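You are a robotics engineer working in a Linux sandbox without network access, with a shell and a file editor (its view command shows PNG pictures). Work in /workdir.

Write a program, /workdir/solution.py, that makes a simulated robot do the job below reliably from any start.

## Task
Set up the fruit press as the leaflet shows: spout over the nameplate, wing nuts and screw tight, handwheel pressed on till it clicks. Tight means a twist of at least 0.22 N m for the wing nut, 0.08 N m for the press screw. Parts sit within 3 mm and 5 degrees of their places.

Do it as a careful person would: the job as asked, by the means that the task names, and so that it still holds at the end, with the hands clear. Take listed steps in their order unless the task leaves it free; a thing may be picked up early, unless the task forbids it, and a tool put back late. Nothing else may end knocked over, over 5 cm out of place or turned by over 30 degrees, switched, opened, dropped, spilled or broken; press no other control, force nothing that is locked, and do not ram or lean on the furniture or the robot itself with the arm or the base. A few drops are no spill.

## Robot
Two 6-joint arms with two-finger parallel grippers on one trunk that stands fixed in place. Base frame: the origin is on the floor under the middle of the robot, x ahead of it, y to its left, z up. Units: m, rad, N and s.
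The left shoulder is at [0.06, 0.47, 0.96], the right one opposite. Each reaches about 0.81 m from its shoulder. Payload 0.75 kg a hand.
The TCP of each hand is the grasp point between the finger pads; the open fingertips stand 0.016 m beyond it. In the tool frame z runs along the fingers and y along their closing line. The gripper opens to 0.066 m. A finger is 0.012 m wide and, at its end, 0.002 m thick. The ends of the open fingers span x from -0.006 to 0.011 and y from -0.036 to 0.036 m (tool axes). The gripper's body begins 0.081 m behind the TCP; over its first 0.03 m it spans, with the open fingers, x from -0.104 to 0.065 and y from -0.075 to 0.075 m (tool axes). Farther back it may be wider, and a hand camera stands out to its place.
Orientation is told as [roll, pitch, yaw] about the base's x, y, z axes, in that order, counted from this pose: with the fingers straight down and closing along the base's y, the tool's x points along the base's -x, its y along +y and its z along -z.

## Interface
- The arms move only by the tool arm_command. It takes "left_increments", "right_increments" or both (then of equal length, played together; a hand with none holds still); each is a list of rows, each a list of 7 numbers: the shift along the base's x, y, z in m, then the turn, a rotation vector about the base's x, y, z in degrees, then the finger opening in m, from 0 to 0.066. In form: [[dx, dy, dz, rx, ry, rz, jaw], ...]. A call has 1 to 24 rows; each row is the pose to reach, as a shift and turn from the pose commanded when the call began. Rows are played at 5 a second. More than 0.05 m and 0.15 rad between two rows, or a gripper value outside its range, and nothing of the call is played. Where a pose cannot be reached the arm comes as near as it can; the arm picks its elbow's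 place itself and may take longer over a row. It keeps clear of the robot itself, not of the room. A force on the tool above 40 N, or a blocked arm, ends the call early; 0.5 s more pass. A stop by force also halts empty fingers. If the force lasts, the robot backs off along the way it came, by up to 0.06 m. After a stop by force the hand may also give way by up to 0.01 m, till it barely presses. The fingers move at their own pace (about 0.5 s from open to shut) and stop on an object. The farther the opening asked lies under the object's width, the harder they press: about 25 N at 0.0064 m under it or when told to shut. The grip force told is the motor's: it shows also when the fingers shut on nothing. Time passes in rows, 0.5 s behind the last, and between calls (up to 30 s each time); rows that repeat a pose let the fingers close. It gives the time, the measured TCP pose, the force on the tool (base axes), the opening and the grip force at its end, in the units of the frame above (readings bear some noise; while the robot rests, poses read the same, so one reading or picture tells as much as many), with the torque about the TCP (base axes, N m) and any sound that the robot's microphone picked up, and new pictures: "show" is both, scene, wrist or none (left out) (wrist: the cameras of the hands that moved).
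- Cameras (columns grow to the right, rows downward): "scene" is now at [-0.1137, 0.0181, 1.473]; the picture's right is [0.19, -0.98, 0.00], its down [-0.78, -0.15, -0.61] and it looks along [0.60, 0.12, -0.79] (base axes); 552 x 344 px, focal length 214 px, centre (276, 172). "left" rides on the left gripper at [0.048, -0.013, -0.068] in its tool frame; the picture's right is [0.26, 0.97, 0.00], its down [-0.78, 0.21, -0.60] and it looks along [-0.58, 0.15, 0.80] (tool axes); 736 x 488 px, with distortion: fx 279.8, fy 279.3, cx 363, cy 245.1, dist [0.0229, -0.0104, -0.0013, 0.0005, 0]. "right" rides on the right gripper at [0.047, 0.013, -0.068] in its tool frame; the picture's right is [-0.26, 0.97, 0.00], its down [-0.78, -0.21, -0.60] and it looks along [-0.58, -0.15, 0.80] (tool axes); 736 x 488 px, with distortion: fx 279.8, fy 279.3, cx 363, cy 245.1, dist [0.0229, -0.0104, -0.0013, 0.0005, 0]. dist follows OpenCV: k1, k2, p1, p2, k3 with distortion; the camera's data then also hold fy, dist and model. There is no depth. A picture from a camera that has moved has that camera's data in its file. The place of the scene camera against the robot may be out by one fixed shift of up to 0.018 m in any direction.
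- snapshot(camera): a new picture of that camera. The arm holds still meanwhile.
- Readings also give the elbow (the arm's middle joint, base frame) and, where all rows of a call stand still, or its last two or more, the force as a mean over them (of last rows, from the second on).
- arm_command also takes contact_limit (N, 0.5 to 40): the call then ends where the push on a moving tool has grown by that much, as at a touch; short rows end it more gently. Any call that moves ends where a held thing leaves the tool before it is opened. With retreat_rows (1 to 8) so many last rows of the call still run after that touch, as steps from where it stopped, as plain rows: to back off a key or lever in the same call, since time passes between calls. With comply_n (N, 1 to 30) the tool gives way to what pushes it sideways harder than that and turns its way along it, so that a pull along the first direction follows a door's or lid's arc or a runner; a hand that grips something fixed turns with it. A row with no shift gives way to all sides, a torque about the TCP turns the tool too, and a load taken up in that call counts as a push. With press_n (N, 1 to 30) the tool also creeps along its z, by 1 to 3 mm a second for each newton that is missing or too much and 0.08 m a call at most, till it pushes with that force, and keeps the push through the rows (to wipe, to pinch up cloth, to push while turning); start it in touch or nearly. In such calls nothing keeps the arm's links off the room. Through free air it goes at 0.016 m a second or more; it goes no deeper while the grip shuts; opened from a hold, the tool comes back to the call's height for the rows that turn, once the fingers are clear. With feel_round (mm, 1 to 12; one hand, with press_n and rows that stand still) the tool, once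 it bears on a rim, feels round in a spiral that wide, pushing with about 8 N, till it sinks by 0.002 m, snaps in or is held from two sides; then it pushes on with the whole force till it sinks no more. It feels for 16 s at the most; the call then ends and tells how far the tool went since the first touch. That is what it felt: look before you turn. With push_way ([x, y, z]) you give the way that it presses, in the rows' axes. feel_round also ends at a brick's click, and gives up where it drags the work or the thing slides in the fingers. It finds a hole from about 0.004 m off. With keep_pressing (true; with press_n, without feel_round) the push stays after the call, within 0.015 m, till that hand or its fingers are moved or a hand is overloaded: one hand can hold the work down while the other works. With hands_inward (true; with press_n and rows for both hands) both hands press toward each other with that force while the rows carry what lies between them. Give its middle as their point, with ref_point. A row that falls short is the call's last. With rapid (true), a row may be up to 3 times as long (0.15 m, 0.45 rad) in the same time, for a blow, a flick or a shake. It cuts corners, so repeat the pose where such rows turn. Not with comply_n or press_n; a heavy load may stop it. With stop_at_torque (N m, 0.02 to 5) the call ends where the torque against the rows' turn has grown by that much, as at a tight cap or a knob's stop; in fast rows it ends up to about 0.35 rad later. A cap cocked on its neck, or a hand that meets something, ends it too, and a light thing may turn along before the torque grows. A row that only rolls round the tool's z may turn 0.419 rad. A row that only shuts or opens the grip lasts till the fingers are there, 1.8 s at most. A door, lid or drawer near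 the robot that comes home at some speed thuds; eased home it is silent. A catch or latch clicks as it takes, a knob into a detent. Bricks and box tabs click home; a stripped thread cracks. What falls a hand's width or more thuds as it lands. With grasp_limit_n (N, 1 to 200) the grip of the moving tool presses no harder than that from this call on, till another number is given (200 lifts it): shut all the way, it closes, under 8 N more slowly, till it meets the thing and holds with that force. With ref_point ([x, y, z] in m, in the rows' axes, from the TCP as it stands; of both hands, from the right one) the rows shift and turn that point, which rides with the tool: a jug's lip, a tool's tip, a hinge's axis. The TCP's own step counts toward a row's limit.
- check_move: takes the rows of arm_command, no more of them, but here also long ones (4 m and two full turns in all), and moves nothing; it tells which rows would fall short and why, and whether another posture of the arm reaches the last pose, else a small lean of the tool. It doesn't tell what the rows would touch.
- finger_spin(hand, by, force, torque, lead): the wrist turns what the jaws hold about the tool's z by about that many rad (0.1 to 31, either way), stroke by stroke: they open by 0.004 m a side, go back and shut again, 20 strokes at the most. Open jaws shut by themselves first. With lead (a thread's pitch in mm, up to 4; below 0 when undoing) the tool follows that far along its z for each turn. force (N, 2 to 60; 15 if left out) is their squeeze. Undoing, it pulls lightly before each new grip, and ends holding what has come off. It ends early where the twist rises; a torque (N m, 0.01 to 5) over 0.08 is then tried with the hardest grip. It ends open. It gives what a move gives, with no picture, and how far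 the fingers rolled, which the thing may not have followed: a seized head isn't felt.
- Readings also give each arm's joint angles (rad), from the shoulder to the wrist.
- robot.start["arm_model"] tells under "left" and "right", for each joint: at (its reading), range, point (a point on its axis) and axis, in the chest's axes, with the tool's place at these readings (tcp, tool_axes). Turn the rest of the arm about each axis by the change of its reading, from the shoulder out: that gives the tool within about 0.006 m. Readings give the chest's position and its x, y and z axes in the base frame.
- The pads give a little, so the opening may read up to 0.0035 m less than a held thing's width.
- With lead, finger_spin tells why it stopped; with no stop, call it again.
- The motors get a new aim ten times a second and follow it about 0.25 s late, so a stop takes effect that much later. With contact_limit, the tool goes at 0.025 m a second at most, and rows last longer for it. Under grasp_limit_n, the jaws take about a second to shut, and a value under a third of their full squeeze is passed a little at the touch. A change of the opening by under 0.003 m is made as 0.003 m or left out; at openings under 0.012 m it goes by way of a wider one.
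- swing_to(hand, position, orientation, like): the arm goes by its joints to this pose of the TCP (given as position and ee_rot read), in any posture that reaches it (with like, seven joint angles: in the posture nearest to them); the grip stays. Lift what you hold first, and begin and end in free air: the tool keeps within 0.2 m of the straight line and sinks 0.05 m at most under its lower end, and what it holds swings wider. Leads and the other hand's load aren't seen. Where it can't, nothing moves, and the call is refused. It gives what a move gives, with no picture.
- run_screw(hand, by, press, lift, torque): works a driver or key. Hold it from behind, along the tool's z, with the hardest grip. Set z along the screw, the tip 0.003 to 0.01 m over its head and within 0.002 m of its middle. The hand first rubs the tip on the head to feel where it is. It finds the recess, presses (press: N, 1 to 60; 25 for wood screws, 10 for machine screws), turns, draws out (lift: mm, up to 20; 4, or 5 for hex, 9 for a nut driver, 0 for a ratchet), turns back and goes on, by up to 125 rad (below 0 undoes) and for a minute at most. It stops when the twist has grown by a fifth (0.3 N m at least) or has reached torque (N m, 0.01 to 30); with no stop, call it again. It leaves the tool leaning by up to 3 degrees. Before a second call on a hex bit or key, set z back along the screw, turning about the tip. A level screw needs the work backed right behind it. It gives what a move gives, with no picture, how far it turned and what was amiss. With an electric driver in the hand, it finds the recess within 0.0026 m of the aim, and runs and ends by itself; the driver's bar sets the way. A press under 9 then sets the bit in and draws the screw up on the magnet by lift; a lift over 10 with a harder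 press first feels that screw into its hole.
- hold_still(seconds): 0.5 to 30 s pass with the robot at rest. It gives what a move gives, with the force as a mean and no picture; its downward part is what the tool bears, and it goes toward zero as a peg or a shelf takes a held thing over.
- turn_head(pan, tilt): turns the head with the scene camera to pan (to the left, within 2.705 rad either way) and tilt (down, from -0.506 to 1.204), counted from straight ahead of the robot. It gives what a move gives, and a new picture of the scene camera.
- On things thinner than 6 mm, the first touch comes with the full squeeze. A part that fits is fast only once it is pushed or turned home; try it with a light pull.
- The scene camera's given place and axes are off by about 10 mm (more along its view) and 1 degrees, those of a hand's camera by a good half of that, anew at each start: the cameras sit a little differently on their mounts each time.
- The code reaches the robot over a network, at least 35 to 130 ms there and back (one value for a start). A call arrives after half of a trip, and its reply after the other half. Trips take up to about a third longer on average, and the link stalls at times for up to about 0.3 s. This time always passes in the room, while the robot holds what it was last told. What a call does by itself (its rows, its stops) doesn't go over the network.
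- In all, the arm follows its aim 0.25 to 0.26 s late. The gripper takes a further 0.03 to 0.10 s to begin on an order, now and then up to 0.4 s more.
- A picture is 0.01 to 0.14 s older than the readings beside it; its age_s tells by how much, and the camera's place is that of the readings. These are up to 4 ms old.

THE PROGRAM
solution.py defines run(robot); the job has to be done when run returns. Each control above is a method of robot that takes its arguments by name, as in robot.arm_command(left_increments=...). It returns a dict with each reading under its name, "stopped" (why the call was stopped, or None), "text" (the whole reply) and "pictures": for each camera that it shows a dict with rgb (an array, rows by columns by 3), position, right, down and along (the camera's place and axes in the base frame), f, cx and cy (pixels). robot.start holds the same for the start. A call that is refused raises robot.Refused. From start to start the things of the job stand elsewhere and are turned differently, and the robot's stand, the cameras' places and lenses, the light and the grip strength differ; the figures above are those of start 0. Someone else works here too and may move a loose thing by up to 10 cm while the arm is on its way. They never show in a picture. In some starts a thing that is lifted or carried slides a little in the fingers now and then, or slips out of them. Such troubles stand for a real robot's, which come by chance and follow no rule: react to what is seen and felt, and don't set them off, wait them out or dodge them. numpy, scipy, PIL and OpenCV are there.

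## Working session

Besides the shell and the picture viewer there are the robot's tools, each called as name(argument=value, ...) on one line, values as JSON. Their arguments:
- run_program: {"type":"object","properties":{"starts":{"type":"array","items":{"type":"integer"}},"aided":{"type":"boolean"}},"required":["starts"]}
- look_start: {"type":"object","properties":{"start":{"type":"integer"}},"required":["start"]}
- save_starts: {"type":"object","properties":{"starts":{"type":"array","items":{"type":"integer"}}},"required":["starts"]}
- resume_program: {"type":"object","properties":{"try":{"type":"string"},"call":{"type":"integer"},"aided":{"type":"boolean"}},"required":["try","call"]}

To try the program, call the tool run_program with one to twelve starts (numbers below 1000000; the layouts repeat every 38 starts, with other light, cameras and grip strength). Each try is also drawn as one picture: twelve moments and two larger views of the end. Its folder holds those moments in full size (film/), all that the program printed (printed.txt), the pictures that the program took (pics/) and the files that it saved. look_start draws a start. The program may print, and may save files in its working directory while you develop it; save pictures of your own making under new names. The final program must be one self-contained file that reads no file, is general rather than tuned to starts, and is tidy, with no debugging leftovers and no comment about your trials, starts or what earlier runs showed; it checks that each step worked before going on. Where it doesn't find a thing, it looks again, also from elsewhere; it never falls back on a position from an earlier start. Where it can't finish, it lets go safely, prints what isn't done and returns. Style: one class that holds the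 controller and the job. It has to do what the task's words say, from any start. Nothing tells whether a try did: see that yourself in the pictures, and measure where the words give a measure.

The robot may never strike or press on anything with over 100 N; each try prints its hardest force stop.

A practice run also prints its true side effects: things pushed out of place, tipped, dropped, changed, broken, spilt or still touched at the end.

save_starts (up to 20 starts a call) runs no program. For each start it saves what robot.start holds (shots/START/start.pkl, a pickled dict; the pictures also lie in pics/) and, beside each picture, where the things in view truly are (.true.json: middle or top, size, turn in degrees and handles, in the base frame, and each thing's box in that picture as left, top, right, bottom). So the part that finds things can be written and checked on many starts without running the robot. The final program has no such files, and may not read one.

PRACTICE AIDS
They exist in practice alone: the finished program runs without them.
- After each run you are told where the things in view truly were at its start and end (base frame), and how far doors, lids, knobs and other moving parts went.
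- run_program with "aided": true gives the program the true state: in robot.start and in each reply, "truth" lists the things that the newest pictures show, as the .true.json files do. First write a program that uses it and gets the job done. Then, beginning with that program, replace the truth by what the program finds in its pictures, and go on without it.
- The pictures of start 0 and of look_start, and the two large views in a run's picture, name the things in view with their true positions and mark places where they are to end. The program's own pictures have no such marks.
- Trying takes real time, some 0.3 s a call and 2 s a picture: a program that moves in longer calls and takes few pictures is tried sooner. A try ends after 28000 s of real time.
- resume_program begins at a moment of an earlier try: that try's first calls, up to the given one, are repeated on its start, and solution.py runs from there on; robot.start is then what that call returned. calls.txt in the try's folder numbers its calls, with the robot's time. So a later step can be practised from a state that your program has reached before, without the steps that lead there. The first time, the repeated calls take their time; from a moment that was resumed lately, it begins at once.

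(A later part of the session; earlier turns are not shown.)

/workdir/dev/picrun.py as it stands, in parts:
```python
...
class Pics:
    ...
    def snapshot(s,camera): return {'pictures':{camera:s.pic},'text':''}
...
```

```bash
cd /workdir; cat src/e_find.py
```

```text
    # ------------------------------------------------------------ finding things

    def tinted(self, hand, view, name):
        """Spots over the table where the picture has the tint of a part, the likeliest first."""
        spec, back = PARTS[name], inverse(self.tool(hand) @ self.seat(hand))
        spots = np.dstack([*SEARCH_GRID, np.full(SEARCH_GRID[0].shape, TABLE + 0.6 * min(spec.height, 0.05))])
        seen = apply(back, spots)
        pixels, shown = project(view, seen), in_sight(view, seen) & (np.linalg.norm(seen, axis=2) < 0.55)
        colours = sample(cv2.GaussianBlur(view.rgb, (0, 0), 1.2), pixels)
        table = colours[::5, ::5][shown[::5, ::5] & self.unhidden(hand, view, None, seen[::5, ::5], 0.005)]
        table = table[table.mean(1) > 0.5 * view.rgb.mean()]
        if len(table) < 20:
            return []
        view.table = commonest(table)
        r, g, b = np.moveaxis(colours / view.table, 2, 0)
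        total = r + g + b + 0.1
        tints = np.dstack([np.log(total / 3), (r - g) / total, (g - b) / total])
        like = shown * np.exp(-0.5 * (((tints - spec.tint) / (0.4, 0.025 + 0.15 * spec.tint[1], 0.03)) ** 2).sum(2))
        if name == "screw":
            busy = cv2.GaussianBlur(np.linalg.norm(view.grain, axis=2), (0, 0), 5)
            like *= 2 * sample(busy - np.linalg.norm(cv2.GaussianBlur(view.grain, (0, 0), 5), axis=2), pixels)
        else:
            like *= 1 - np.exp(-0.5 * ((tints / (0.25, 0.012, 0.012)) ** 2).sum(2))
        like = cv2.GaussianBlur(like, (0, 0), max(0.45 * np.sqrt(spec.area), 0.5 * spec.radius) / SEARCH_STEP)
        peaks = (like == cv2.dilate(like, np.ones((7, 7)))) & (like > 0.04)
        spots = spots[peaks][np.argsort(-like[peaks])]
        return spots[self.unhidden(hand, view, name, apply(back, spots), 0.004 * (name != "base") - 0.001)]

    def guesses(self, hand, view, name, spots, rest):
        """Poses in this rest on the table, near these spots, in which a part matches the picture; the best first."""
        spec, camera, found = PARTS[name], self.tool(hand) @ self.seat(hand), []
        fingers, view = self.screens(hand, name)[:1], blurred(view, name, 0.6)
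        period = max(spec.period, 0.01) if abs(rest[2, 2]) > 0.99 else 2 * PI
        for spot in spots:
            slide = int((0.012 + 0.35 * spec.radius) * view.focal[0] / np.linalg.norm(spot - camera[:3, 3]))
            tried = [best_shift(view, spec.shape, inverse(camera) @ at(*spot[:2], TABLE, yaw) @ rest, slide, fingers)
                     for yaw in np.arange(0, period, min(0.012 / spec.radius, 0.3))]
            for pose, match in sorted(tried, key=lambda option: -option[1])[:2]:
                flat = camera @ pose @ inverse(rest)
                ray = flat[:3, 3] - camera[:3, 3]
                found.append((match, at(*camera[:3, 3] + ray * (TABLE - camera[2, 3]) / ray[2], yaw_of(flat)) @ rest))
        return [pose for match, pose in sorted(found, key=lambda option: -option[0])]

    def relief(self, corner, count):
        """The heights of the table and of the known things, on a square grid from this corner."""
        heights = np.full((count, count), TABLE, np.float32)
        solids = [apply(pose, corners) for name, pose in self.where.items() for corners in PARTS[name].shape.solids]
        for corners in sorted(solids, key=lambda corners: corners[:, 2].max()):
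            hull = cv2.convexHull(((corners[:, 1::-1] - corner[::-1]) / PERCH_STEP).round().astype(np.int32))
            cv2.fillConvexPoly(heights, hull, float(corners[:, 2].max()))
        return cv2.erode(heights, np.ones((2, 2)))

    def perches(self, name):
        """Where a lost part may have come to rest on or against the known things: for each attitude, the places
        at which it lies about as low as it can."""
        spec, count, margin = PARTS[name], 90, 36
        corner = self.lost[name][:2] - PERCH_STEP * (count / 2 + margin)
        heights, cloud = self.relief(corner, count + 2 * margin), spec.shape.cloud[::len(spec.shape.cloud) // 300 + 1]
        attitudes = [lean @ at(z=-spec.height / 2, yaw=yaw) @ spec.rest
                     for lean in LEANS for yaw in np.arange(0, max(spec.period, 0.01), PI / 8)]
        levels = np.zeros((len(attitudes), count, count), np.float32)
        for level, attitude in zip(levels, attitudes):
            points = apply(attitude, cloud)
            for (i, j), z in zip((points[:, :2] / PERCH_STEP).round().astype(int) + margin, points[:, 2].tolist()):
                np.maximum(level, heights[i:i + count, j:j + count] - z, out=level)
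        resting = (levels < levels.min(0) + 0.003) & (levels.min(0) > TABLE + spec.height / 2 + 0.002)
        return [(attitude, np.c_[corner + PERCH_STEP * (np.argwhere(cells) + margin), level[cells]])
                for attitude, level, cells in zip(attitudes, levels, resting) if cells.any()]

    def perched_guesses(self, hand, view, name):
        """The perches, seen from above, at which a lost part matches the picture best."""
        spec, camera, found, poses = PARTS[name], self.tool(hand) @ self.seat(hand), [], []
        grain = blurred(view, name, 1.4).grain
        for attitude, places in self.perches(name):
            toward = camera[:3, 3] - places
            facing = toward @ (attitude @ inverse(spec.rest))[:3, 2] > 0.35 * np.linalg.norm(toward, axis=1)
            places = places[facing & in_sight(view, apply(inverse(camera), places))]
            sectors = (np.arctan2(*(camera[:2, 3] - places[:, :2]).T) // 0.6).astype(int)
            for some in (places[sectors == sector] for sector in set(sectors)):
                eye = apply(inverse(at(*some.mean(0)) @ attitude), camera[:3, 3])
                edges = contour(spec.pattern, eye)
                edges = edges[np.isfinite(edges[:, 0])][::len(edges) // 250 + 1]
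                edges = edges[~hidden(spec.pattern, edges[:, :3], eye, -0.0002)]
                a, b = (project(view, apply(inverse(camera), some[:, None] + apply(attitude, edges[:, :3] + way * edges[:, 3:])))
                        for way in (0, MM))
                across = 2 * np.arctan2((b - a)[..., 0], (a - b)[..., 1])
                match = (sample(grain, a, cv2.BORDER_CONSTANT) * np.dstack([np.cos(across), np.sin(across)])).sum(2).mean(1)
                found.append((match.max(), at(*some[match.argmax()]) @ attitude))
        for _, pose in sorted(found, key=lambda option: -option[0]):
            if len(poses) < 8 and all(np.linalg.norm(between(pose, other)[:3]) > 0.01 for other in poses):
                poses.append(pose)
        return poses

    def lay_flat(self, name, pose, doubt):
        """Takes a part to lie on the table, about in this pose."""
        rest = nearest_rest(name, pose)
        pose = pose @ inverse(rest)
        turn = min(15 * doubt, 0.25 if PARTS[name].period or abs(rest[2, 2]) < 0.99 else 0.075)
        self.note(name, at(*pose[:2, 3], TABLE, yaw_of(pose)) @ rest, [doubt, doubt, 0.0004, 0.003, 0.003, turn], rest)

    def glint(self, hand, view, pose):
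        """How far the screw at this pose in the camera shows light and shade, with plain table all round it."""
        angle = np.arange(40) * PI / 20
        around = apply(pose @ inverse(LYING), np.c_[0.052 * np.cos(angle), 0.034 * np.sin(angle), 0 * angle])
        shown, pixels = self.unhidden(hand, view, "screw", around, 0.004), project(view, around)[None]
        colour = np.log((sample(cv2.GaussianBlur(view.rgb, (0, 0), 2), pixels)[0] + 1) / view.table)
        calm = sample(cv2.GaussianBlur(view.slope, (0, 0), 2), pixels)[0] < 1.5 + 2 * np.percentile(view.slope, 25)
        plain = shown & calm & (np.abs(colour.mean(1)) < 0.4) & (np.ptp(colour, axis=1) < 0.12)
        body = np.mgrid[0:0.001, -0.004:0.0041:0.002, 0:0.064:0.002].reshape(3, -1).T
        dark, light = np.percentile(sample(view.tones, project(view, apply(pose, body))[None])[0, :, 0], [5, 95])
        return min(1, plain.sum() / max(0.7 * shown.sum(), 6)) * min(1, (light - dark) / (0.55 * view.table.mean()))

    def bore_shows(self, view, pose):
        """Whether the underside of a part at this pose in the camera shows the dark hole in its middle."""
        angle = np.arange(12) * PI / 6
        points = np.array([np.c_[radius * np.cos(angle), radius * np.sin(angle), 0 * angle] for radius in (0.002, 0.0085)])
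        middle, around = np.median(sample(view.tones, project(view, apply(pose, points)))[..., 0], 1)
        return middle < 0.7 * around

    def best_find(self, hand, view, name, poses, aslant=False):
        """The best fit of a part near these poses on the table, or near these poses on top of something."""
        spec, best, before = PARTS[name], Record(quality=0.0), (dict(self.where), self.spread.copy())
        for pose in poses:
            if aslant:
                self.note(name, pose, STRAY)
            else:
                self.lay_flat(name, pose, 0.005)
            fit = self.match(hand, view, name, aslant or not self.calibrated[hand])
            shown = 0.45 if name == "base" else 0.7 if aslant else 0.8
            fit.aslant, fit.quality = aslant, (fit.score + fit.likeness) * min(1, fit.share / shown)
            if aslant and fit.count:
                _, _, pixels, normals = visible_edges(view, spec.pattern, fit.pose, self.screens(hand, name)[:1])
                from_above = unit((spec.rest @ inverse(fit.pose))[:3, 3])[2] > 0.4 and len(pixels) > 0
                fit.quality *= from_above and min(1, agreement(blurred(view, name, 1.4), pixels[None], normals)[0] / 0.3)
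                fit.quality *= 0.9 if spec.rough > 1 else 1.0
            elif name == "screw":
                fit.quality *= self.glint(hand, view, fit.pose)
            if pose[2, 2] < -0.99 and name not in NUTS:
                fit.quality *= 1.2 if self.bore_shows(view, fit.pose) else 0.5
            best = max(best, fit, key=lambda option: option.quality)
        self.where, self.spread = before
        return best

    def mistaken(self, hand, view, find):
        """Whether a known part shows where this one seems to be; one that does not show there counts as lost."""
        under = ["base"] + self.fitted if find.aslant else []
        for other, pose in list(self.where.items()):
            if other not in under + [find.name] and np.linalg.norm(pose[:3, 3] - find.spot) < 0.018:
                if PARTS[other].rough <= PARTS[find.name].rough and self.match(hand, view, other).score > 0.6:
                    return True
                if other != "base":
                    self.lose(other, find.spot)
        return False

    def search(self, hand, view, name, centre=UP, radius=np.inf):
        """Looks for a part on the table, or within a radius; for a lost one also on top of other things.  A doubtful
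        find is kept as a hint, and counts once a close look from elsewhere bears it out."""
        spec, camera = PARTS[name], self.tool(hand) @ self.seat(hand)
        hints = [hint for hint in self.hints if hint.name == name and hint.quality > 0.85 * spec.sure]
        spots = [spot for spot in self.tinted(hand, view, name) if np.hypot(*(spot - centre)[:2]) < radius]
        poses = self.guesses(hand, view, name, spots[:3 if spec.radius > 0.06 else 6], spec.rest)
        fallen = [self.guesses(hand, view, name, spots[:3], rest)[:3] for rest in spec.falls if name in self.lost]
        best = self.best_find(hand, view, name, sum(fallen, poses[:5]))
        if name in self.lost and best.quality < 0.9 * spec.sure:
            perched = [hint.pose for hint in hints if hint.aslant][-2:] + self.perched_guesses(hand, view, name)
            best = max(best, self.best_find(hand, view, name, perched, True), key=lambda option: option.quality)
        self.log('search', hand, name, round(best.quality, 2), (camera @ best.pose)[:3, 3].round(3) if best.quality else '', best.quality and (best.aslant, np.degrees(tilt_of(camera @ best.pose)).round()))
        if best.quality < spec.sure * (0.7 if best.quality and best.aslant else 0.35):
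            return False
        find = Record(name=name, quality=best.quality, aslant=best.aslant, pose=camera @ best.pose,
                      spot=(camera @ best.pose)[:3, 3], eye=camera[:3, 3])
        borne_out = np.linalg.norm(best.pose[:3, 3]) < 0.35 and any(
            np.linalg.norm(hint.spot - find.spot) < 0.008 and np.linalg.norm(hint.eye - find.eye) > 0.04 for hint in hints)
        if best.quality < spec.sure * (0.85 if borne_out else np.inf if best.aslant else 1.0):
            self.hints.append(find)
            return False
        if self.mistaken(hand, view, find):
            return False
        if best.aslant:
            self.note(name, find.pose, 2 * STRAY)
        else:
            self.lay_flat(name, find.pose, 0.1)
        expected = self.expect(hand, name)
        self.learn(expected, fit_edges(suited(view, name), spec.shape, best.pose, expected.pose, np.linalg.inv(expected.spread),
                                       self.screens(hand, name), [2 * spec.rough]))
        self.lost.pop(name, None)
        self.calibrated[hand] |= name == "base"
        return True

    def missing(self):
        carried = [load.name for load in self.held.values() if load]
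        return [name for name in PARTS if name not in self.where and name not in carried]

    def scan(self, hand):
        """Takes a picture, checks the known parts in it and looks for the others.  The base comes first, since it
        calibrates the arm; the bag, whose vague outline fits other round parts too, comes only after those."""
        view = self.picture(hand)
        for name in [name for name in PARTS if name in self.where]:
            if name == "base" or self.calibrated[hand]:
                fit = self.sight(hand, view, name, 0.68)
                if name == "base" and fit.good and not self.fitted:
                    self.votes += self.nameplate_vote(hand, view, fit)
        for name in self.missing():
            if name == "base" or (self.calibrated[hand] and not (name == "bag" and {"pan", "plate"} & set(self.missing()))):
                self.search(hand, view, name)

    def look_at(self, hand, spot, reach, turn, lean, spin=0.0):
        """Goes where the camera shows a spot from about this side; tells whether it could."""
        for more in (0.0, 0.2, 0.4, 0.6):
            pose = self.viewpoint(hand, spot, reach, self.bearing(hand, spot) + turn, lean + more, spin)
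            if leeway(self.angles_for(hand, pose)) > 0 and self.headroom(pose, OPEN) > 0.03:
                points = self.obstacles()
                if min(self.clearance(pose, OPEN, points), forearm_clearance(hand, backward(hand, pose), points)) > 0.025:
                    self.stand_by(hand)
                    self.jaw[hand] = OPEN
                    self.travel(hand, pose)
                    return True
        return False

    def look_for(self, name, spot, reach):
        """Looks at a spot from several sides, till the part is found."""
        spot = np.array([*spot[:2], max(spot[2], TABLE + 0.01)])
        for turn, lean in ((0.0, 0.15), (0.8, 0.35), (-0.8, 0.35)):
            if name not in self.where and self.look_at(self.nearest(spot), spot, reach, turn, lean):
                self.scan(self.nearest(spot))

    def overview(self, whole):
        """Passes over the table with both hands; unless the whole is asked for, only while something is missing.
        After the first pass it looks from somewhat other places each time."""
        for hand, side in zip(HANDS, (1, -1)):
            for x, y, lean in OVERVIEW:
                if whole or self.missing():
                    dx, dy, turn = self.chance.uniform(-1, 1, 3) * (0.025, 0.05, 0.5) * (not whole or self.surveys > 1)
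                    self.stand_by(hand)
                    self.jaw[hand] = OPEN
                    self.travel(hand, pointing((x + dx, side * y + dy, 1.05), -0.26 * side, lean, turn))
                    self.scan(hand)

    def follow_hints(self):
        """Takes a closer look at the doubtful finds of the parts that are still missing; new ones come first."""
        def promise(hint):
            return hint.quality - 0.3 * sum(np.linalg.norm(hint.spot - spot) < 0.03 for spot in self.followed)

        for name in self.missing():
            seen = []
            for hint in sorted((hint for hint in self.hints if hint.name == name), key=promise, reverse=True):
                among = hint.spot[0] < min([0.3] + [pose[0, 3] for pose in self.where.values()]) + 0.44
                if among and len(seen) < 3 and all(np.linalg.norm(hint.spot - spot) > 0.05 for spot in seen):
                    seen.append(hint.spot)
                    self.look_for(name, hint.spot, 0.24 + PARTS[name].radius)
            self.followed += seen
        self.hints = []

    def lose(self, name, spot):
        self.where.pop(name, None)
        self.lost[name] = np.array([*spot[:2], TABLE])

    def find_missing(self):
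        """Finds what has been moved or dropped: first near where it was, then anywhere."""
        for name, spot in list(self.lost.items()):
            self.look_for(name, spot, 0.3)
        self.follow_hints()
        self.overview(False)
        self.follow_hints()
        need(not self.missing(), "not found: " + ", ".join(self.missing()))

    def survey(self):
        """Finds all parts, and with them calibrates both arms; every other time it begins afresh."""
        self.surveys += 1
        if self.surveys % 2:
            for hand in HANDS:
                if self.where:
                    self.park(hand)
                self.swing(hand, PARKED[hand])
            self.forget()
            self.overview(True)
        self.find_missing()
        rims = np.vstack([apply(pose, PARTS[name].footprint)[:, :2] for name, pose in self.where.items()])
        low, high = rims.min(0) - 0.03, rims.max(0) + 0.03
        front = self.front_edge(low[0] + 0.03) if low[0] > PLATFORM[0] + 0.01 else 0.0
        self.table = np.array([max(front, PLATFORM[0] + 0.01), low[1]]), np.minimum(high, (low[0] + 0.43, 1))

    def front_edge(self, inside):
        """Where the table ends toward the robot, going by its colour from a line that is still on it."""
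        hand = HANDS[1]
        self.stand_by(hand)
        self.travel(hand, pointing((0.26, -0.15, 1.05), 0.26))
        view = self.picture(hand)
        x, y = np.mgrid[inside + 0.06:inside - 0.12:-0.003, -0.4:0.1:0.005]
        seen = apply(inverse(self.tool(hand) @ self.seat(hand)), np.dstack([x, y, np.full(x.shape, TABLE)]))
        shown = self.unhidden(hand, view, None, seen, 0.005)
        colours = np.log(sample(cv2.GaussianBlur(view.rgb, (0, 0), 1.2), project(view, seen)) + 1)
        colours -= np.median(colours[shown & (x > inside)], 0)
        plain = shown & (np.abs(colours.mean(2)) < 0.5) & (np.ptp(colours, axis=2) < 0.12)
        ended = (x[:, 0] < inside) & (plain.sum(1) <= 0.5 * shown.sum(1))
        return x[ended.argmax(), 0] + 0.003 if ended.any() else inside - 0.03

    def nameplate_vote(self, hand, view, fit):
        """Above zero if the base's side in view bears out that the nameplate is toward the base's -y, else below."""
        side = np.sign(inverse(fit.pose)[1, 3])
        x, z = np.meshgrid(np.arange(-0.11, 0.111, 0.001), np.arange(0.008, 0.021, 0.001))
        face = np.dstack([x, np.full(x.shape, side * 0.0794), z])
        pixels, shown = project(view, apply(fit.pose, face)), self.unhidden(hand, view, "base", apply(fit.pose, face[6]), 0.002)
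        middle, ends = shown & (np.abs(x[0]) < 0.035), shown & (np.abs(x[0]) > 0.055)
        tall = np.linalg.norm(pixels[0, 110] - pixels[-1, 110])
        squareness = side * unit(inverse(fit.pose)[:3, 3] - face[6, 110])[1]
        if squareness < 0.15 or middle.sum() < 50 or ends.sum() < 20 or tall < 2:
            return 0.0
        tone = sample(view.tones, pixels)[..., 0].mean(0)
        plainness = np.clip((tone[middle].mean() / np.median(tone[ends]) - 0.89) / 0.08, -1, 1)
        return side * plainness * min(1, squareness / 0.3)

    def face_base(self):
        """Studies the base with both cameras, and turns its frame so that the nameplate is toward its -y."""
        for hand in HANDS:
            base, good = self.where["base"], 0
            middle = apply(base, [0, 0, 0.06])
            across = wrap(yaw_of(base) + PI / 2 - self.bearing(hand, middle), PI)
            face = apply(base, [0, 0.079 * np.sign(np.sin(yaw_of(base) - self.bearing(hand, middle) - across)), 0.02])
            for view in ((face, 0.3, across, 0.3), (middle, 0.25, 0, 0.15), (face, 0.26, across / 2, 0.45),
                         (middle, 0.27, -0.9 * np.sign(across), 0.5), (face, 0.24, across, 0.6), (middle, 0.26, 0, 0.3, 1.5)):
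                if (good < 3 or abs(self.votes) < 2) and self.look_at(hand, *view):
                    picture = self.picture(hand)
                    fit = self.sight(hand, picture, "base", 0.68)
                    good += fit.good
                    self.votes += self.nameplate_vote(hand, picture, fit) if fit.good else 0.0
                    self.log('votes', self.votes)
            need(good >= 2, "the base is not seen well")
        need(abs(self.votes) > 0.9, "the nameplate is not found")
        if self.votes < 0:
            self.restate("base", rot_z(PI))
            self.votes = -self.votes
```

```bash
cd /workdir; cat src/f_skill.py; sed -n 150,520p runs/051_start1012/calls.txt | awk '{printf "%s:%s%s ", $1, int($2), substr($4,1,2)} END {print ""}'
```

```text
    # ------------------------------------------------------------ taking and setting down

    def alike(self, name, pose, period=None):
        """The poses in which a part looks the same; with a period of 0, all that come of turning it about its axis."""
        period = PARTS[name].period if period is None else period
        return [pose @ rot_z(turn) for turn in np.arange(0, 2 * PI - 0.01, period or PI / 12)]

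    def press_before(self, name, base):
        """The press on a base at this pose, as it stands when a part's turn has come."""
        return apply(base, np.vstack([PARTS["base"].shape.cloud] + [BUILT[other] for other in ORDER[:ORDER.index(name)]]))

    def strain(self, hand, pose, rise):
        """How awkward a tool pose is, together with the rise from it; infinite beyond reach."""
        low = self.angles_for(hand, pose)
        joints = leeway(low)
        if joints >= 0:
            joints = min(joints, leeway(self.angles_for(hand, raised(pose, rise))))
        if joints < 0:
            return np.inf
        mishaps = sum((np.abs(offset(pose, other)) < (0.03, 0.03, 0.08, 0.3, 0.3, 0.3)).all() for other in self.mishaps[hand])
        return 1.5 * mishaps + PI - tilt_of(pose) + 0.1 * abs(low[5]) + 0.1 * abs(low[3]) + 6 * max(0.2 - joints, 0)

    def holds(self, name, poses, rise, points, among, taking=False):
        """For each hand and grasp, the best of these poses of the part, with what it costs."""
        found = {}
        for hand, index in among:
            way, best = PARTS[name].grasps[index], Record(cost=np.inf)
            grip, jaw = (way.pose, way.opening) if taking else (way.hold, way.release)
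            if self.headroom(poses[0] @ grip, jaw, False) < -0.0015:
                continue
            for strain, k in sorted((self.strain(hand, pose @ grip, rise), k) for k, pose in enumerate(poses)):
                if strain >= best.cost:
                    break
                room = min(self.clearance(raised(poses[k] @ grip, height), jaw, points) for height in (0, 0.015, 0.035, 0.06))
                room = min(room, forearm_clearance(hand, backward(hand, poses[k] @ grip), points) - 0.005)
                cost = strain + max(0.007 - room, 0) / 0.005 + way.drawback + 4 * abs((poses[k] @ grip)[2, 1])
                if room > 0.001 and cost < best.cost and self.headroom(poses[k] @ grip, jaw) > -0.0015:
                    best = found[hand, index] = Record(cost=cost, pose=poses[k])
        return found

    def carry_between(self, name, sources, targets):
        """The cheapest carry with a hand and grasp that suit both ends."""
        carries = [Record(hand=hand, way=PARTS[name].grasps[index], source=sources[hand, index].pose, goal=target.pose,
                          cost=sources[hand, index].cost + target.cost)
                   for (hand, index), target in targets.items() if (hand, index) in sources]
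        return min(carries, key=lambda carry: carry.cost, default=Record(cost=np.inf))

    def free_poses(self, name, keep_off):
        """Ways to lay a part on the table, within where things stood at first, and the room it has at each."""
        spec, (low, high) = PARTS[name], self.table
        taken = np.ones(tuple(((high - low) / CELL + 2).astype(int))[::-1], np.uint8)
        for other, pose in [item for item in self.where.items() if item[0] != name] + [("base", pose) for pose in keep_off]:
            cv2.fillConvexPoly(taken, ((apply(pose, PARTS[other].footprint)[:, :2] - low) / CELL).round().astype(np.int32), 0)
        rooms = cv2.distanceTransform(taken, cv2.DIST_L2, 5).T * CELL
        inner = (spec.footprint + spec.footprint.mean(0)) / 2
        spots, found = np.mgrid[low[0]:high[0]:0.015, low[1]:high[1]:0.015].reshape(2, -1).T, []
        for yaw in np.arange(0, max(spec.period, 0.1) - 0.01, PI / 8):
            rims = spots[:, None] + apply(rot_z(yaw) @ spec.rest, np.vstack([spec.footprint, inner]))[:, :2]
            inside = ((rims > low) & (rims < high)).all((1, 2)) & ((spots > low + 0.05) & (spots < high - (0, 0.05))).all(1)
            room = rooms[tuple(((rims[inside] - low) / CELL).round().astype(int).T)].min(0)
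            found.append(np.c_[spots[inside], np.full(len(room), yaw), room][room > 0.015])
        return np.vstack(found)

    def stopovers(self, name, legs, keep_off):
        """Poses in which a part may wait between two carries, given what their hands and grasps cost; the likeliest first."""
        free = self.free_poses(name, keep_off)
        worry = 25 * np.maximum(0.05 - free[:, 3], 0) + 15 * np.maximum(PLATFORM[0] + 0.09 - free[:, 0], 0)
        spans = {hand: np.linalg.norm(free[:, :2] - SHOULDER[hand][:2], axis=1) for hand in HANDS}
        for costs in legs:
            worry += np.min([cost + 10 * np.maximum(np.abs(spans[hand] - 0.43) - 0.11, 0) for (hand, _), cost in costs.items()], 0)
        worry += np.random.default_rng(0).uniform(0, 0.2, len(free))
        if name in NUTS and "beam" in self.fitted:
            for x, yaw in itertools.product((-0.055, 0.055), np.arange(8) * PI / 8):
                yield self.where["beam"] @ at(x, 0, 0.0158, yaw)
        for _ in range(min(200, len(free))):
            x, y, yaw, _ = free[worry.argmin()]
            worry += 0.7 * (np.hypot(free[:, 0] - x, free[:, 1] - y) < 0.06) * (1 + 9 * (free[:, 2] == yaw))
            yield at(x, y, TABLE, yaw) @ PARTS[name].rest

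    def spare_pose(self, hand):
        """A free place on the table to which a hand can bring its load as it holds it."""
        load, points = self.held[hand], self.obstacles()
        for spot in self.stopovers(load.name, [{(hand, 0): 0.0}], ()):
            for pose in self.alike(load.name, spot):
                tool = pose @ inverse(load.pose)
                if (self.strain(hand, tool, 0.04) < np.inf and self.clearance(tool, OPEN, points) > 0.015
                        and self.headroom(tool, load.release) > -0.0015):
                    return pose
        return load.source

    def plan_carry(self, name, goals, keep_off=()):
        """The next carry that takes a part toward one of the goals: straight there, or by way of a stopover.
        Without goals it goes to a spot that is clear of the base at the poses to keep off."""
        def cheapest(found):
            return {key: found[key].cost for hand in HANDS
                    for key in sorted((key for key in found if key[0] == hand), key=lambda key: found[key].cost)[:5]}

        spec, points = PARTS[name], self.obstacles(name)
        firm = choices(name, 1)
        sources = self.holds(name, self.alike(name, self.where[name]), 0.03, points, choices(name), True)
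        targets = self.holds(name, goals, spec.entry - spec.proud + 0.012, points, firm) if goals else {}
        best = self.carry_between(name, sources, targets)
        best.last = True
        if best.cost < 2.5 or not sources or (goals and not targets):
            return best
        first = cheapest(sources)
        second = cheapest(targets) or {key: 0.0 for key in firm if spec.grasps[key[1]].lean < 0.01}
        around = np.vstack([points] + [self.press_before(name, pose) for pose in keep_off[-1:]])
        for count, pose in enumerate(self.stopovers(name, (first, second), keep_off)):
            if count > 40 and best.cost < count / 16:
                break
            alike = self.alike(name, pose)
            carry = self.carry_between(name, sources, self.holds(name, alike, 0.03, points, first))
            if carry.cost + 1 < best.cost:
                onward = self.holds(name, alike, 0.03, around, second, True)
                carry.cost += 1 + aloft(name, pose) + self.carry_between(name, onward, targets or onward).cost
                carry.last = False
                best = min(best, carry, key=lambda option: option.cost)
        return best

    def plan_righting(self, name, keep_off):
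        """The carry that turns a toppled part as far upright as the table lets the hand lean; let go just above the
        table, it tips on from there."""
        spec, pose, points = PARTS[name], self.where[name], self.obstacles(name)
        poses = self.alike(name, pose) if pose[2, 2] < -0.95 else [pose]
        sources = self.holds(name, poses, 0.03, points, choices(name, np.inf), True)
        need(sources, f"there is no way to take the toppled {name}")
        spots = self.stopovers(name, [{key: hold.cost for key, hold in sources.items()}], keep_off)
        best = Record(cost=np.inf)
        for spot in itertools.islice((spot for spot in spots if not aloft(name, spot)), 8):
            for tilt in np.radians([18, 48, 72, 90]):
                poses = [spot @ at(z=0.008, yaw=yaw) @ tipped(spec.shape, tilt) for yaw in np.arange(12) * PI / 6]
                carry = self.carry_between(name, sources, self.holds(name, poses, 0.03, points, sources))
                carry.cost, carry.last = carry.cost + 3 * tilt**2, False
                best = min(best, carry, key=lambda option: option.cost)
        return best

    def inspect(self, hand, name, least=0.55):
        return self.sight(hand, self.picture(hand), name, least)

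    def standoff(self, hand, pose, rise):
        """A pose this much higher than the given one, drawn back toward the shoulder if need be."""
        back = unit((SHOULDER[hand] - pose[:3, 3]) * [1, 1, 0])
        options = [at(*(back * k * 0.01 + UP * rise)) @ pose for k in range(8)]
        return next((option for option in options if leeway(self.angles_for(hand, option)) > 0), options[-1])

    def descend(self, hand, goal, stride=0.015):
        """Lowers the tool to the goal, or till it bears on something; gives how much higher it stopped."""
        for _ in range(20):
            miss = offset(self.tool(hand), goal)
            if -miss[2] < 0.0008:
                break
            down = np.clip(-0.8 * miss[2], 0.0015, stride)
            self.nudge(hand, np.r_[miss[:2], -down, miss[3:]], FINE * [1, 1, 0.3, 1, 1, 1])
            held_up = offset(self.tool(hand), goal)[2] - miss[2] < 0.7 * down
            if self.force(hand)[2] > (6 if held_up else 12):
                break
        return -offset(self.tool(hand), goal)[2]

    def rise(self, hand, height):
        """Lifts the tool, straight up at first."""
        goal = self.standoff(hand, self.tool(hand), height)
        if height > 0.035:
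            self.nudge(hand, np.r_[0, 0, 0.025, 0, 0, 0])
        self.nudge(hand, offset(self.tool(hand), goal))

    def check_hold(self, hand, view):
        """Fits the held part, to see how it sits in the fingers; if need be, allows for it having slid."""
        load, best = self.held[hand], Record(score=-1.0)
        for pose, doubt in [(load.pose, HOLD_DOUBT), (load.pose, 2.5 * HOLD_DOUBT)] + [(pose, 2.5 * HOLD_DOUBT) for pose in load.skewed]:
            if best.score < 0.72:
                slides = np.array([between(pose, step(0.01 * six) @ pose) / 0.01 for six in np.diag(doubt)])
                fit = fit_part(view, load.name, inverse(self.seat(hand)) @ pose, slides.T @ slides, self.screens(hand, load.name))
                best = fit if fit.score > best.score + 0.07 else best
        if best.score > 0.5:
            load.pose = self.seat(hand) @ best.pose
        return best

    def check_neighbours(self, hand, view, name):
        """Finds anew the loose things near a part that do not show where they were."""
        for other in [other for other in self.where if other not in self.fitted + ["base", name]]:
            spot = self.where[other][:3, 3]
            if np.linalg.norm(spot - self.where[name][:3, 3]) < 0.25:
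                fit = self.match(hand, view, other)
                if fit.share > 0.7 and fit.score < 0.4:
                    self.search(hand, view, other, spot, 0.14)

    def take(self, carry, name):
        """Picks a part up, or finds that it is gone."""
        hand, way, spec = carry.hand, carry.way, PARTS[name]
        grip = inverse(self.where[name]) @ carry.source @ way.pose
        self.stand_by(hand)
        self.jaw[hand] = OPEN
        self.travel(hand, self.standoff(hand, self.where[name] @ grip, 0.06))
        view = self.picture(hand)
        if not self.sight(hand, view, name, 0.45).good:
            if not self.search(hand, view, name, self.where[name][:3, 3], 0.14):
                self.lose(name, self.where[name][:3, 3])
            return False
        self.check_neighbours(hand, view, name)
        if self.clearance(self.where[name] @ grip, way.opening, self.obstacles(name)) < -0.002:
            return False
        self.jaw[hand] = way.opening
        top = apply(self.where[name], spec.shape.corners)[:, 2].max()
        above = top + 0.008 - apply(self.where[name] @ grip, [0.004, 0, 0.017])[2]
        self.nudge(hand, offset(self.tool(hand), raised(self.where[name] @ grip, above + 0.008)))
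        fit = self.inspect(hand, name, 0.45)
        if fit.count > 40 and fit.score < 0.25:
            self.lose(name, self.where[name][:3, 3])
            return False
        goal = self.where[name] @ grip
        self.settle(hand, raised(goal, above), FAIR, 3)
        need(self.descend(hand, goal) < 0.004, f"the fingers do not get round the {name}")
        self.settle(hand, goal, FAIR, 2)
        self.set_jaw(hand, 0.0)
        miss = (inverse(self.tool(hand)) @ goal)[:3, 3] * [1, 0, 1]
        poses = [at(*miss) @ inverse(pose) for pose in (way.hold, way.pose)]
        self.held[hand] = Record(name=name, pose=poses[0], skewed=poses[1:] * way.skewed, release=way.release,
                                 source=carry.source, returnable=level(name, carry.source))
        height = max(0.035, self.on_press(name) * (spec.entry + 0.01))
        del self.where[name]
        need(self.width(hand) > EMPTY, f"the {name} is not between the fingers")
        if carry.last and self.in_seat(name, carry.source) and abs(offset(carry.source, carry.goal)[5]) < 0.2:
            return True
        self.rise(hand, height)
        under = PLATFORM[0] + 0.01 - apply(self.tool(hand) @ self.held[hand].pose, spec.shape.corners)[:, 0].min()
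        if under > 0:
            self.nudge(hand, np.r_[under, 0, 0, 0, 0, 0])
        return True

    def let_go(self, hand):
        load, self.held[hand] = self.held[hand], None
        self.note(load.name, self.tool(hand) @ load.pose, [0.002, 0.002, 0.002, 0.03, 0.03, 0.06])
        self.set_jaw(hand, load.release)

    def set_down(self, hand, pose):
        """Lays the held part down, feeling for the touch; one that is to tip over is let go at the pose, and sought anew."""
        load = self.held[hand]
        tipping = abs(tilt_of(pose) - tilt_of(PARTS[load.name].rest)) > 0.3 and bool(PARTS[load.name].falls)
        self.check_hold(hand, self.picture(hand))
        self.travel(hand, self.standoff(hand, pose @ inverse(load.pose), 0.04))
        self.check_hold(hand, self.picture(hand))
        self.descend(hand, raised(pose @ inverse(load.pose), 0.012))
        self.descend(hand, raised(pose @ inverse(load.pose), 0.0 if tipping else -0.012), 0.004)
        self.let_go(hand)
        if tipping:
            self.lose(load.name, pose[:3, 3])
        elif not aloft(load.name, pose):
            self.lay_flat(load.name, self.where[load.name], 0.004)
        self.rise(hand, 0.06)
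        if not tipping:
            self.inspect(hand, load.name)

    def fetch(self, name, goals, keep_off=()):
        """Gets a part into the hand that can bring it to one of the goals, and gives that carry.  Without goals it
        lays the part aside."""
        for _ in range(6):
            self.find_missing()
            carry = self.plan_righting(name, keep_off) if toppled(name, self.where[name]) else self.plan_carry(name, goals, keep_off)
            need(carry.cost < np.inf, f"there is no way to carry the {name}")
            if self.take(carry, name):
                if not carry.last:
                    self.set_down(carry.hand, carry.goal)
                if carry.last or not goals:
                    return carry
        need(False, f"the {name} could not be fetched")

150:281ar 151:282ar 152:284ar 153:284sn 154:289ar 155:289sn 156:290ar 157:292ar 158:293ar 159:294ar 160:295ar 161:296ar 162:298ar 163:299ar 164:300sn 165:307ar 166:308ar 167:314ar 168:314sn 169:318ar 170:318sn 171:320ar 172:320sn 173:326ar 174:330ar 175:330sn 176:333ar 177:333sn 178:335ar 179:335sn 180:341ar 181:345ar 182:345sn 183:347ar 184:348sn 185:349ar 186:351ar 187:352ar 188:353ar 189:354ar 190:356ar 191:356sn 192:362ar 193:362sn 194:364ar 195:365ar 196:366ar 197:367ar 198:367sn 199:369ar 200:370ar 201:371ar 202:372ar 203:373ar 204:374ar 205:375ar 206:376ar 207:377ar 208:378ar 209:379ar 210:380ar 211:381ar 212:381sn 213:399ar 214:399sn 215:400sn 216:417ar 217:417sn 218:418sn 219:435ar 220:435sn 221:436ar 222:438ar 223:439ar 224:440sn 225:446ar 226:446sn 227:448ar 228:449ar 229:450ar 230:451ar 231:452ar 232:453ar 233:454ar 234:457ar 235:458ar 236:460ar 237:460sn 238:465ar 239:468ar 240:468sn 241:474ar 242:478ar 243:478sn 244:480ar 245:481sn 246:482ar 247:483ar 248:484ar 249:485ar 250:487ar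 251:488ar 252:488sn 253:496ar 254:496sn 255:497ar 256:498sn 257:499ar 258:500ar 259:501ar 260:502ar 261:503ar 262:504ar 263:505ar 264:506ar 265:507ar 266:508ar 267:510ar 268:511ar 269:511sn 270:528ar 271:528sn 272:528sn 273:545ar 274:546sn 275:546sn 276:563ar 277:563sn 278:564ar 279:566ar 280:567ar 281:567sn 282:574ar 283:574sn 284:575ar 285:576ar 286:577ar 287:578ar 288:579ar 289:580ar 290:581ar 291:583ar 292:585ar 293:586ar 294:587sn 295:592ar 296:595ar 297:595sn 298:601ar 299:605ar 300:605sn 301:607ar 302:607sn 303:609ar 304:610ar 305:611ar 306:612ar 307:613ar 308:614ar 309:616ar 310:616sn 311:622ar 312:622sn 313:624ar 314:625ar 315:625sn 316:627ar 317:628ar 318:629ar 319:630ar 320:631ar 321:632ar 322:633ar 323:634ar 324:635ar 325:636ar 326:637ar 327:639ar 328:640ar 329:641ar 330:642ar 331:642sn 332:659ar 333:659sn 334:660sn 335:677ar 336:677sn 337:677sn 338:695ar 339:695sn 340:696ar 341:698ar 342:699ar 343:699sn 344:704ar 345:706ar 346:708ar 347:709ar 348:709sn 349:712ar 350:712sn 351:714ar 352:715ar 353:716ar 354:717ar 355:718ar 356:719ar 357:720ar 358:721ar 359:722ar 360:723ar 361:724ar 362:727ar 363:728ar 364:730ar 365:730sn 366:735ar 367:739ar 368:739sn 369:745ar 370:749ar 371:749sn 372:751ar 373:752sn 374:753ar 375:754ar 376:755ar 377:756ar 378:757ar 379:758ar 380:760ar 381:761ar 382:761sn 383:768ar 384:769ar 385:769sn 386:771ar 387:772ar 388:772sn 389:774ar 390:775ar 391:776ar 392:777ar 393:778ar 394:779ar 395:780ar 396:781ar 397:782ar 398:783ar 399:784ar 400:785ar 401:785sn 402:802ar 403:803sn 404:803sn 405:818ar 406:818sn 407:818sn 408:819ar 409:821ar 410:822ar 411:823ar 412:824ar 413:825ar 414:826ar 415:827ar 416:828ar 417:829ar 418:831ar 419:831sn 420:835ar 421:835sn 422:843ar 423:848ar 424:848sn 425:849ar 426:849sn 427:850ar 428:852ar 429:853ar 430:854ar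 431:855ar 432:857ar 433:857sn 434:863ar 435:863sn 436:864ar 437:866ar 438:867ar 439:868ar 440:869ar 441:869sn 442:870ar 443:871ar 444:872ar 445:874ar 446:875ar 447:876ar 448:877ar 449:878ar 450:879ar 451:880ar 452:881ar 453:882ar 454:883ar 455:884ar 456:884sn 457:885ar 458:887ar 459:888ar 460:890ar 461:890sn 462:897ar 463:897sn 464:899ar 465:899sn 466:902ar 467:902sn 468:906ar 469:906sn 470:908ar 471:908sn 472:909ar 473:911ar 474:912ar 475:913ar 476:914ar 477:916ar 478:916sn 479:922ar 480:922sn 481:923ar 482:924ar 483:925ar 484:926sn 485:927ar 486:928ar 487:929ar 488:930ar 489:931ar 490:933ar 491:934ar 492:935ar 493:936ar 494:937ar 495:938ar 496:939ar 497:940ar 498:941ar 499:942ar 500:942sn 501:943ar 502:945ar 503:946ar 504:947ar 505:948sn 506:954ar 507:958ar 508:958sn 509:959ar 510:960sn 511:961ar 512:962ar 513:963ar 514:964ar 515:965ar 516:966ar 517:967ar 518:969ar 519:969sn 520:975ar 
```

```bash
cd /workdir; cat > solution.py <<'E'
import pickle, numpy as np
def run(robot):
    out = []
    for cam in ("left", "right", "scene"):
        r = robot.snapshot(camera=cam)
        out.append(r)
        print(cam, [(t.get("name"), t.get("middle"), t.get("turn"), t.get("turned")) for t in r.get("truth", [])][:20])
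    print({k: v for k, v in robot.start.items() if k not in ("pictures", "arm_model", "truth", "text")})
    pickle.dump((robot.start, out), open("snap.pkl", "wb"))
E
cat dev/stub.py; cat dev/core.py
```

```text
import sys; sys.path.insert(0,'/workdir/dev')
from core import *
def run(robot):
    Dev(Logger(robot)).work()
import sys,os;sys.path.insert(0,'/workdir/dev')
from harness import *
import glob
exec(compile(''.join(open(f).read() for f in sorted(glob.glob('/workdir/src/*.py'))),'/workdir/dev/all.py','exec'))
open('/workdir/dev/all.py','w').write(''.join(open(f).read() for f in sorted(glob.glob('/workdir/src/*.py'))))
def pose_of(t):
    T=at(*t['centre'][:2],TABLE,np.radians(t['yaw']))
    if t['name']=='juice pan': T=T@at(0,.015)
    if t['name']=='press screw': T=at(*t['centre'],np.radians(t['yaw']+180))@rot_y(np.radians(79))@at(z=-.032)
    return T
def truth_poses(s):
    from lays import lay
    out={}
    for t in lay(s%38):
        if t['name'] not in NAMES: continue
        n=NAMES[t['name']];n=n if n!='nut' else 'nut2' if 'nut1' in out else 'nut1';T=at(*t['centre'][:2],TABLE,np.radians(t['yaw']))
        if n=='pan': T=T@at(0,.015)
        if n=='screw': T=at(*t['centre'],np.radians(t['yaw']+180))@rot_y(np.radians(79))@at(z=-.032)
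        out[n]=T
    return out
def mm(v): return np.round(np.r_[np.asarray(v)[:3]*1e3,np.degrees(np.asarray(v)[3:])],1)
class Dev(FruitPress):
    "keeps overlays of the fits, and checkpoints"
    base_n=0;verbose=True
    def log(s,*a):
        with open('dev.txt','a') as f: print(s.robot.n+s.base_n,*a,file=f)
    def picture(s,hand):
        v=super().picture(hand);v.n=s.robot.n;v.hand=hand;return v
    def keep(s,hand,view,name,fit):
        px=visible_edges(view,PARTS[name].shape,fit.pose,s.screens(hand,name))[2]
        with open('fits.pkl','ab') as f: pickle.dump((getattr(view,'n',0),hand,name,fit.score,px),f)
    def sight(s,hand,view,name,*a,**k):
        before=offset(s.tool(hand),s.where[name]);f=super().sight(hand,view,name,*a,**k);s.keep(hand,view,name,f)
        f.count and s.log('sight',hand,name,round(f.score,2),f.count,round(f.surprise,1),f.good,mm(offset(s.tool(hand),s.where[name])-before)[:3]);return f
    def check_hold(s,hand,view):
        b=s.held[hand].pose;f=super().check_hold(hand,view);s.keep(hand,view,s.held[hand].name,f)
        s.log('hold',s.held[hand].name,round(f.score,2),f.count,mm(between(b,s.held[hand].pose)),'w',s.width(hand));return f
    def settle(s,hand,goal,*a,**k):
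        n=s.robot.n;b=mm(offset(goal,s.tool(hand)));r=super().settle(hand,goal,*a,**k);s.log('settle',r,s.robot.n-n,b,'->',mm(offset(goal,s.tool(hand))));return r
    def descend(s,hand,goal,*a,**k):
        n=s.robot.n;r=super().descend(hand,goal,*a,**k);s.log('descend',s.robot.n-n,mm(offset(goal,s.tool(hand))),s.force(hand));return r
    def call(s,name,**k):
        r=super().call(name,**k)
        if r.get('stopped') or r.get('heard') or 'out of reach' in r['text']: s.log('STOP',[l[:110] for l in r['text'].split('\n') if not l.startswith(('left_','right_','clock','chest','head','right j','left j'))])
        return r
    def plan_carry(s,name,*a,**k):
        t=time.time();c=super().plan_carry(name,*a,**k)
        if c.cost<np.inf: s.log('PLAN',name,c.hand,'last' if c.last else c.goal[:2,3].round(2),round(c.cost,2),'lean',np.degrees(c.way.lean).round(),'drawback',c.way.drawback,round(time.time()-t,1),'s')
        return c
    def true_note(s,name):
        T=s.reading.get('truth') or [];b=[t for t in T if t['name']=='press base']
        if not b: return ''
        B=pose_of(b[0]);return [(mm(between(B,pose_of({**t,'name':t['name'].replace('press screw','')})))[[0,1,5]].tolist(),t['centre'][2],t['tilt']) for t in T if NAMES.get(t['name'])==name.rstrip('12') and t['centre'][2]>.775]
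    def mark(s,tag):
        n=s.robot.n+s.base_n;s.log('MARK',tag,s.reading['clock'],s.true_note(tag[:-1]));pickle.dump({k:v for k,v in s.__dict__.items() if k!='robot'},open(f'state_{tag}.pkl','wb'))
        open(f'state_{tag}.n','w').write(str(n))
def resume(robot,run,tag,cls=Dev):
    d=glob.glob(f'/workdir/runs/{run}*')[0];s=cls.__new__(cls);s.__dict__.update(pickle.load(open(f'{d}/state_{tag}.pkl','rb')));s.robot=Logger(robot);s.base_n=int(open(f'{d}/state_{tag}.n').read());return s
def fits(run):
    d=glob.glob(f'/workdir/runs/{run}*')[0];out=[]
    with open(d+'/fits.pkl','rb') as f:
        try:
            while 1: out.append(pickle.load(f))
        except EOFError: pass
    return d,out
def show(run,ns,cols=3,scale=.75,box=None,centre=None):
    d,F=fits(run);ims=[]
    for n in ns:
        for f in glob.glob(f'{d}/im{n:04d}_*.png'):
            fs=[x for x in F if x[0]==n];px=np.vstack([x[4] for x in fs]+[np.zeros((0,2))])
            ims.append(overlay(cv2.imread(f)[:,:,::-1],px,scale,box,f'{n} '+' '.join(f'{x[2]}{x[3]:.2f}' for x in fs),centre))
    mosaic(ims,cols=cols)

def hull_of(P):
    c=np.vstack([apply(p,PARTS[n].footprint)[:,:2] for n,p in P.items()]);return np.maximum(c.min(0)-.03,[PLATFORM[0]+.01,-9]),np.minimum(c.max(0)+.03,[c[:,0].min()+.40,9])
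def replay(run,tag,cls=None,until=10**9):
    "offline: a program state at a mark, fed with the logged replies"
    os.chdir('/tmp');r=Replay(run,until);d=r.d;cls=cls or Quiet;s=cls.__new__(cls);s.__dict__.update(pickle.load(open(f'{d}/state_{tag}.pkl','rb')));s.base_n=0;s.robot=r;r.n=int(open(f'{d}/state_{tag}.n').read());return s
class Quiet(Dev):
    def log(s,*a): s.verbose and print(s.robot.n,*a)
    def keep(s,*a): pass
    def mark(s,*a): pass
```

resume_program(try="050_start1012", call=211, aided=true)

```text
start 1012: the program ran to its end; ended at 382 s after 3 calls; force stops 0; side effects: press pan is still touched; picture: runs/052_start1012/film.png
truly, at the start (base frame, m): press base middle [0.594, -0.063, 0.833], turned 174.0 degrees; juice pan middle [0.518, 0.184, 0.752], turned 85.0 degrees; slatted basket middle [0.653, -0.243, 0.775], turned -88.0 degrees; apple pulp bag middle [0.602, -0.37, 0.77], turned 6.0 degrees; pressing plate middle [0.512, 0.363, 0.763], turned 70.0 degrees; thrust block middle [0.384, 0.379, 0.753], turned 112.0 degrees; press beam middle [0.388, -0.046, 0.752], turned -71.0 degrees; wing nut middle [0.351, 0.184, 0.75], turned 110.0 degrees; wing nut middle [0.553, -0.513, 0.75], turned -60.0 degrees; press screw middle [0.444, -0.488, 0.751], turned 128.0 degrees; handwheel middle [0.387, -0.316, 0.75], turned -132.0 degrees; screw holder middle [0.496, -0.275, 0.765], turned -90.0 degrees
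truly, at the end (base frame, m): press base middle [0.385, -0.05, 0.833], turned 98.0 degrees; juice pan middle [0.396, -0.061, 0.789], turned 45.0 degrees; slatted basket middle [0.653, -0.243, 0.775], turned -88.0 degrees; apple pulp bag middle [0.602, -0.37, 0.77], turned 6.0 degrees; pressing plate middle [0.512, 0.363, 0.763], turned 70.0 degrees; press beam middle [0.424, -0.412, 0.752], turned 180.0 degrees; wing nut middle [0.351, 0.184, 0.75], turned 110.0 degrees; wing nut middle [0.553, -0.513, 0.75], turned -60.0 degrees; press screw middle [0.444, -0.488, 0.751], turned 128.0 degrees; handwheel middle [0.387, -0.316, 0.75], turned -132.0 degrees; screw holder middle [0.496, -0.275, 0.765], turned -90.0 degrees
left [('press base', None, None, None), ('juice pan', None, None, None), ('slatted basket', None, None, None), ('apple pulp bag', None, None, None), ('pressing plate', None, None, None), ('thrust block', None, None, None), ('press beam', None, None, None), ('wing nut', None, None, None), ('wing nut', None, None, None), ('press screw', None, None, None), ('handwheel', None, None, None), ('screw holder', None, None, None)]
right [('press base', None, None, None), ('juice pan', None, None, None), ('slatted basket', None, None, None), ('apple pulp bag', None, None, None), ('pressing plate', None, None, None), ('thrust block', None, None, None), ('press beam', None, None, None), ('wing nut', None, None, None), ('wing nut', None, None, None), ('press screw', None, None, None), ('handwheel', None, None, None), ('screw holder', None, None, None)]
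scene [('press base', None, None, None), ('juice pan', None, None, None), ('slatted basket', None, None, None), ('apple pulp bag', None, None, None), ('pressing plate', None, None, None), ('press beam', None, None, None), ('wing nut', None, None, None), ('wing nut', None, None, None), ('press screw', None, None, None), ('handwheel', None, None, None), ('screw holder', None, None, None)]
{'stopped': None, 'clock': 381.7, 'left_position': [0.3252, -0.0246, 0.7913], 'left_ee_rot': [0.035, 0.039, -1.942], 'left_force': [0.6, -0.3, 8.7], 'left_ft_torque': [0.05, -0.22, -0.07], 'left_gripper_width': 0.0029, 'left_grasp_force': 26.1, 'left_joint angles': [1.098, 0.941, 0.0, 0.963, -0.056, 1.237, -0.829], 'left_elbow': [0.1871, 0.2228, 1.0891], 'right_position': [0.2968, -0.4633, 1.085], 'right_ee_rot': [0.049, -0.21, 0.023], 'right_force': [1.1, 0.8, 0.5], 'right_ft_torque': [-0.04, -0.04, -0.01], 'right_gripper_width': 0.066, 'right_grasp_force': 0.0, 'right_joint angles': [-0.021, -0.538, 0.0, 2.002, 0.059, 1.471, -0.051], 'right_elbow': [-0.043, -0.4679, 1.2482], "left joints allow a turn about the tool's z of": [2.094, -3.84], 'chest position': [-0.0, 0.0, 0.9599], 'chest axes': [[1.0, 0.0, 0.0001], [0.0, 1.0, -0.0001], [-0.0001, 0.0001, 1.0]], 'head pan, tilt': [-0.281, 0.77], 'stops so far': 1}
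```

```bash
cd /workdir; ls runs/052_start1012 runs/052_start1012/pics; cd dev; python3 - <<'E'
import cv2,glob
fs=sorted(glob.glob('/workdir/runs/052_start1012/pics/*.png'));print(fs)
import numpy as np
ims=[cv2.imread(f) for f in fs if 'scene' not in f]
cv2.imwrite('v.png',np.hstack(ims[-2:]))
E
```

```text
runs/052_start1012:
calls.txt
film
film.png
pics
printed.txt
snap.pkl
solution.py

runs/052_start1012/pics:
245_left.json
245_left.png
246_right.json
246_right.png
247_scene.json
247_scene.png
['/workdir/runs/052_start1012/pics/245_left.png', '/workdir/runs/052_start1012/pics/246_right.png', '/workdir/runs/052_start1012/pics/247_scene.png']
```

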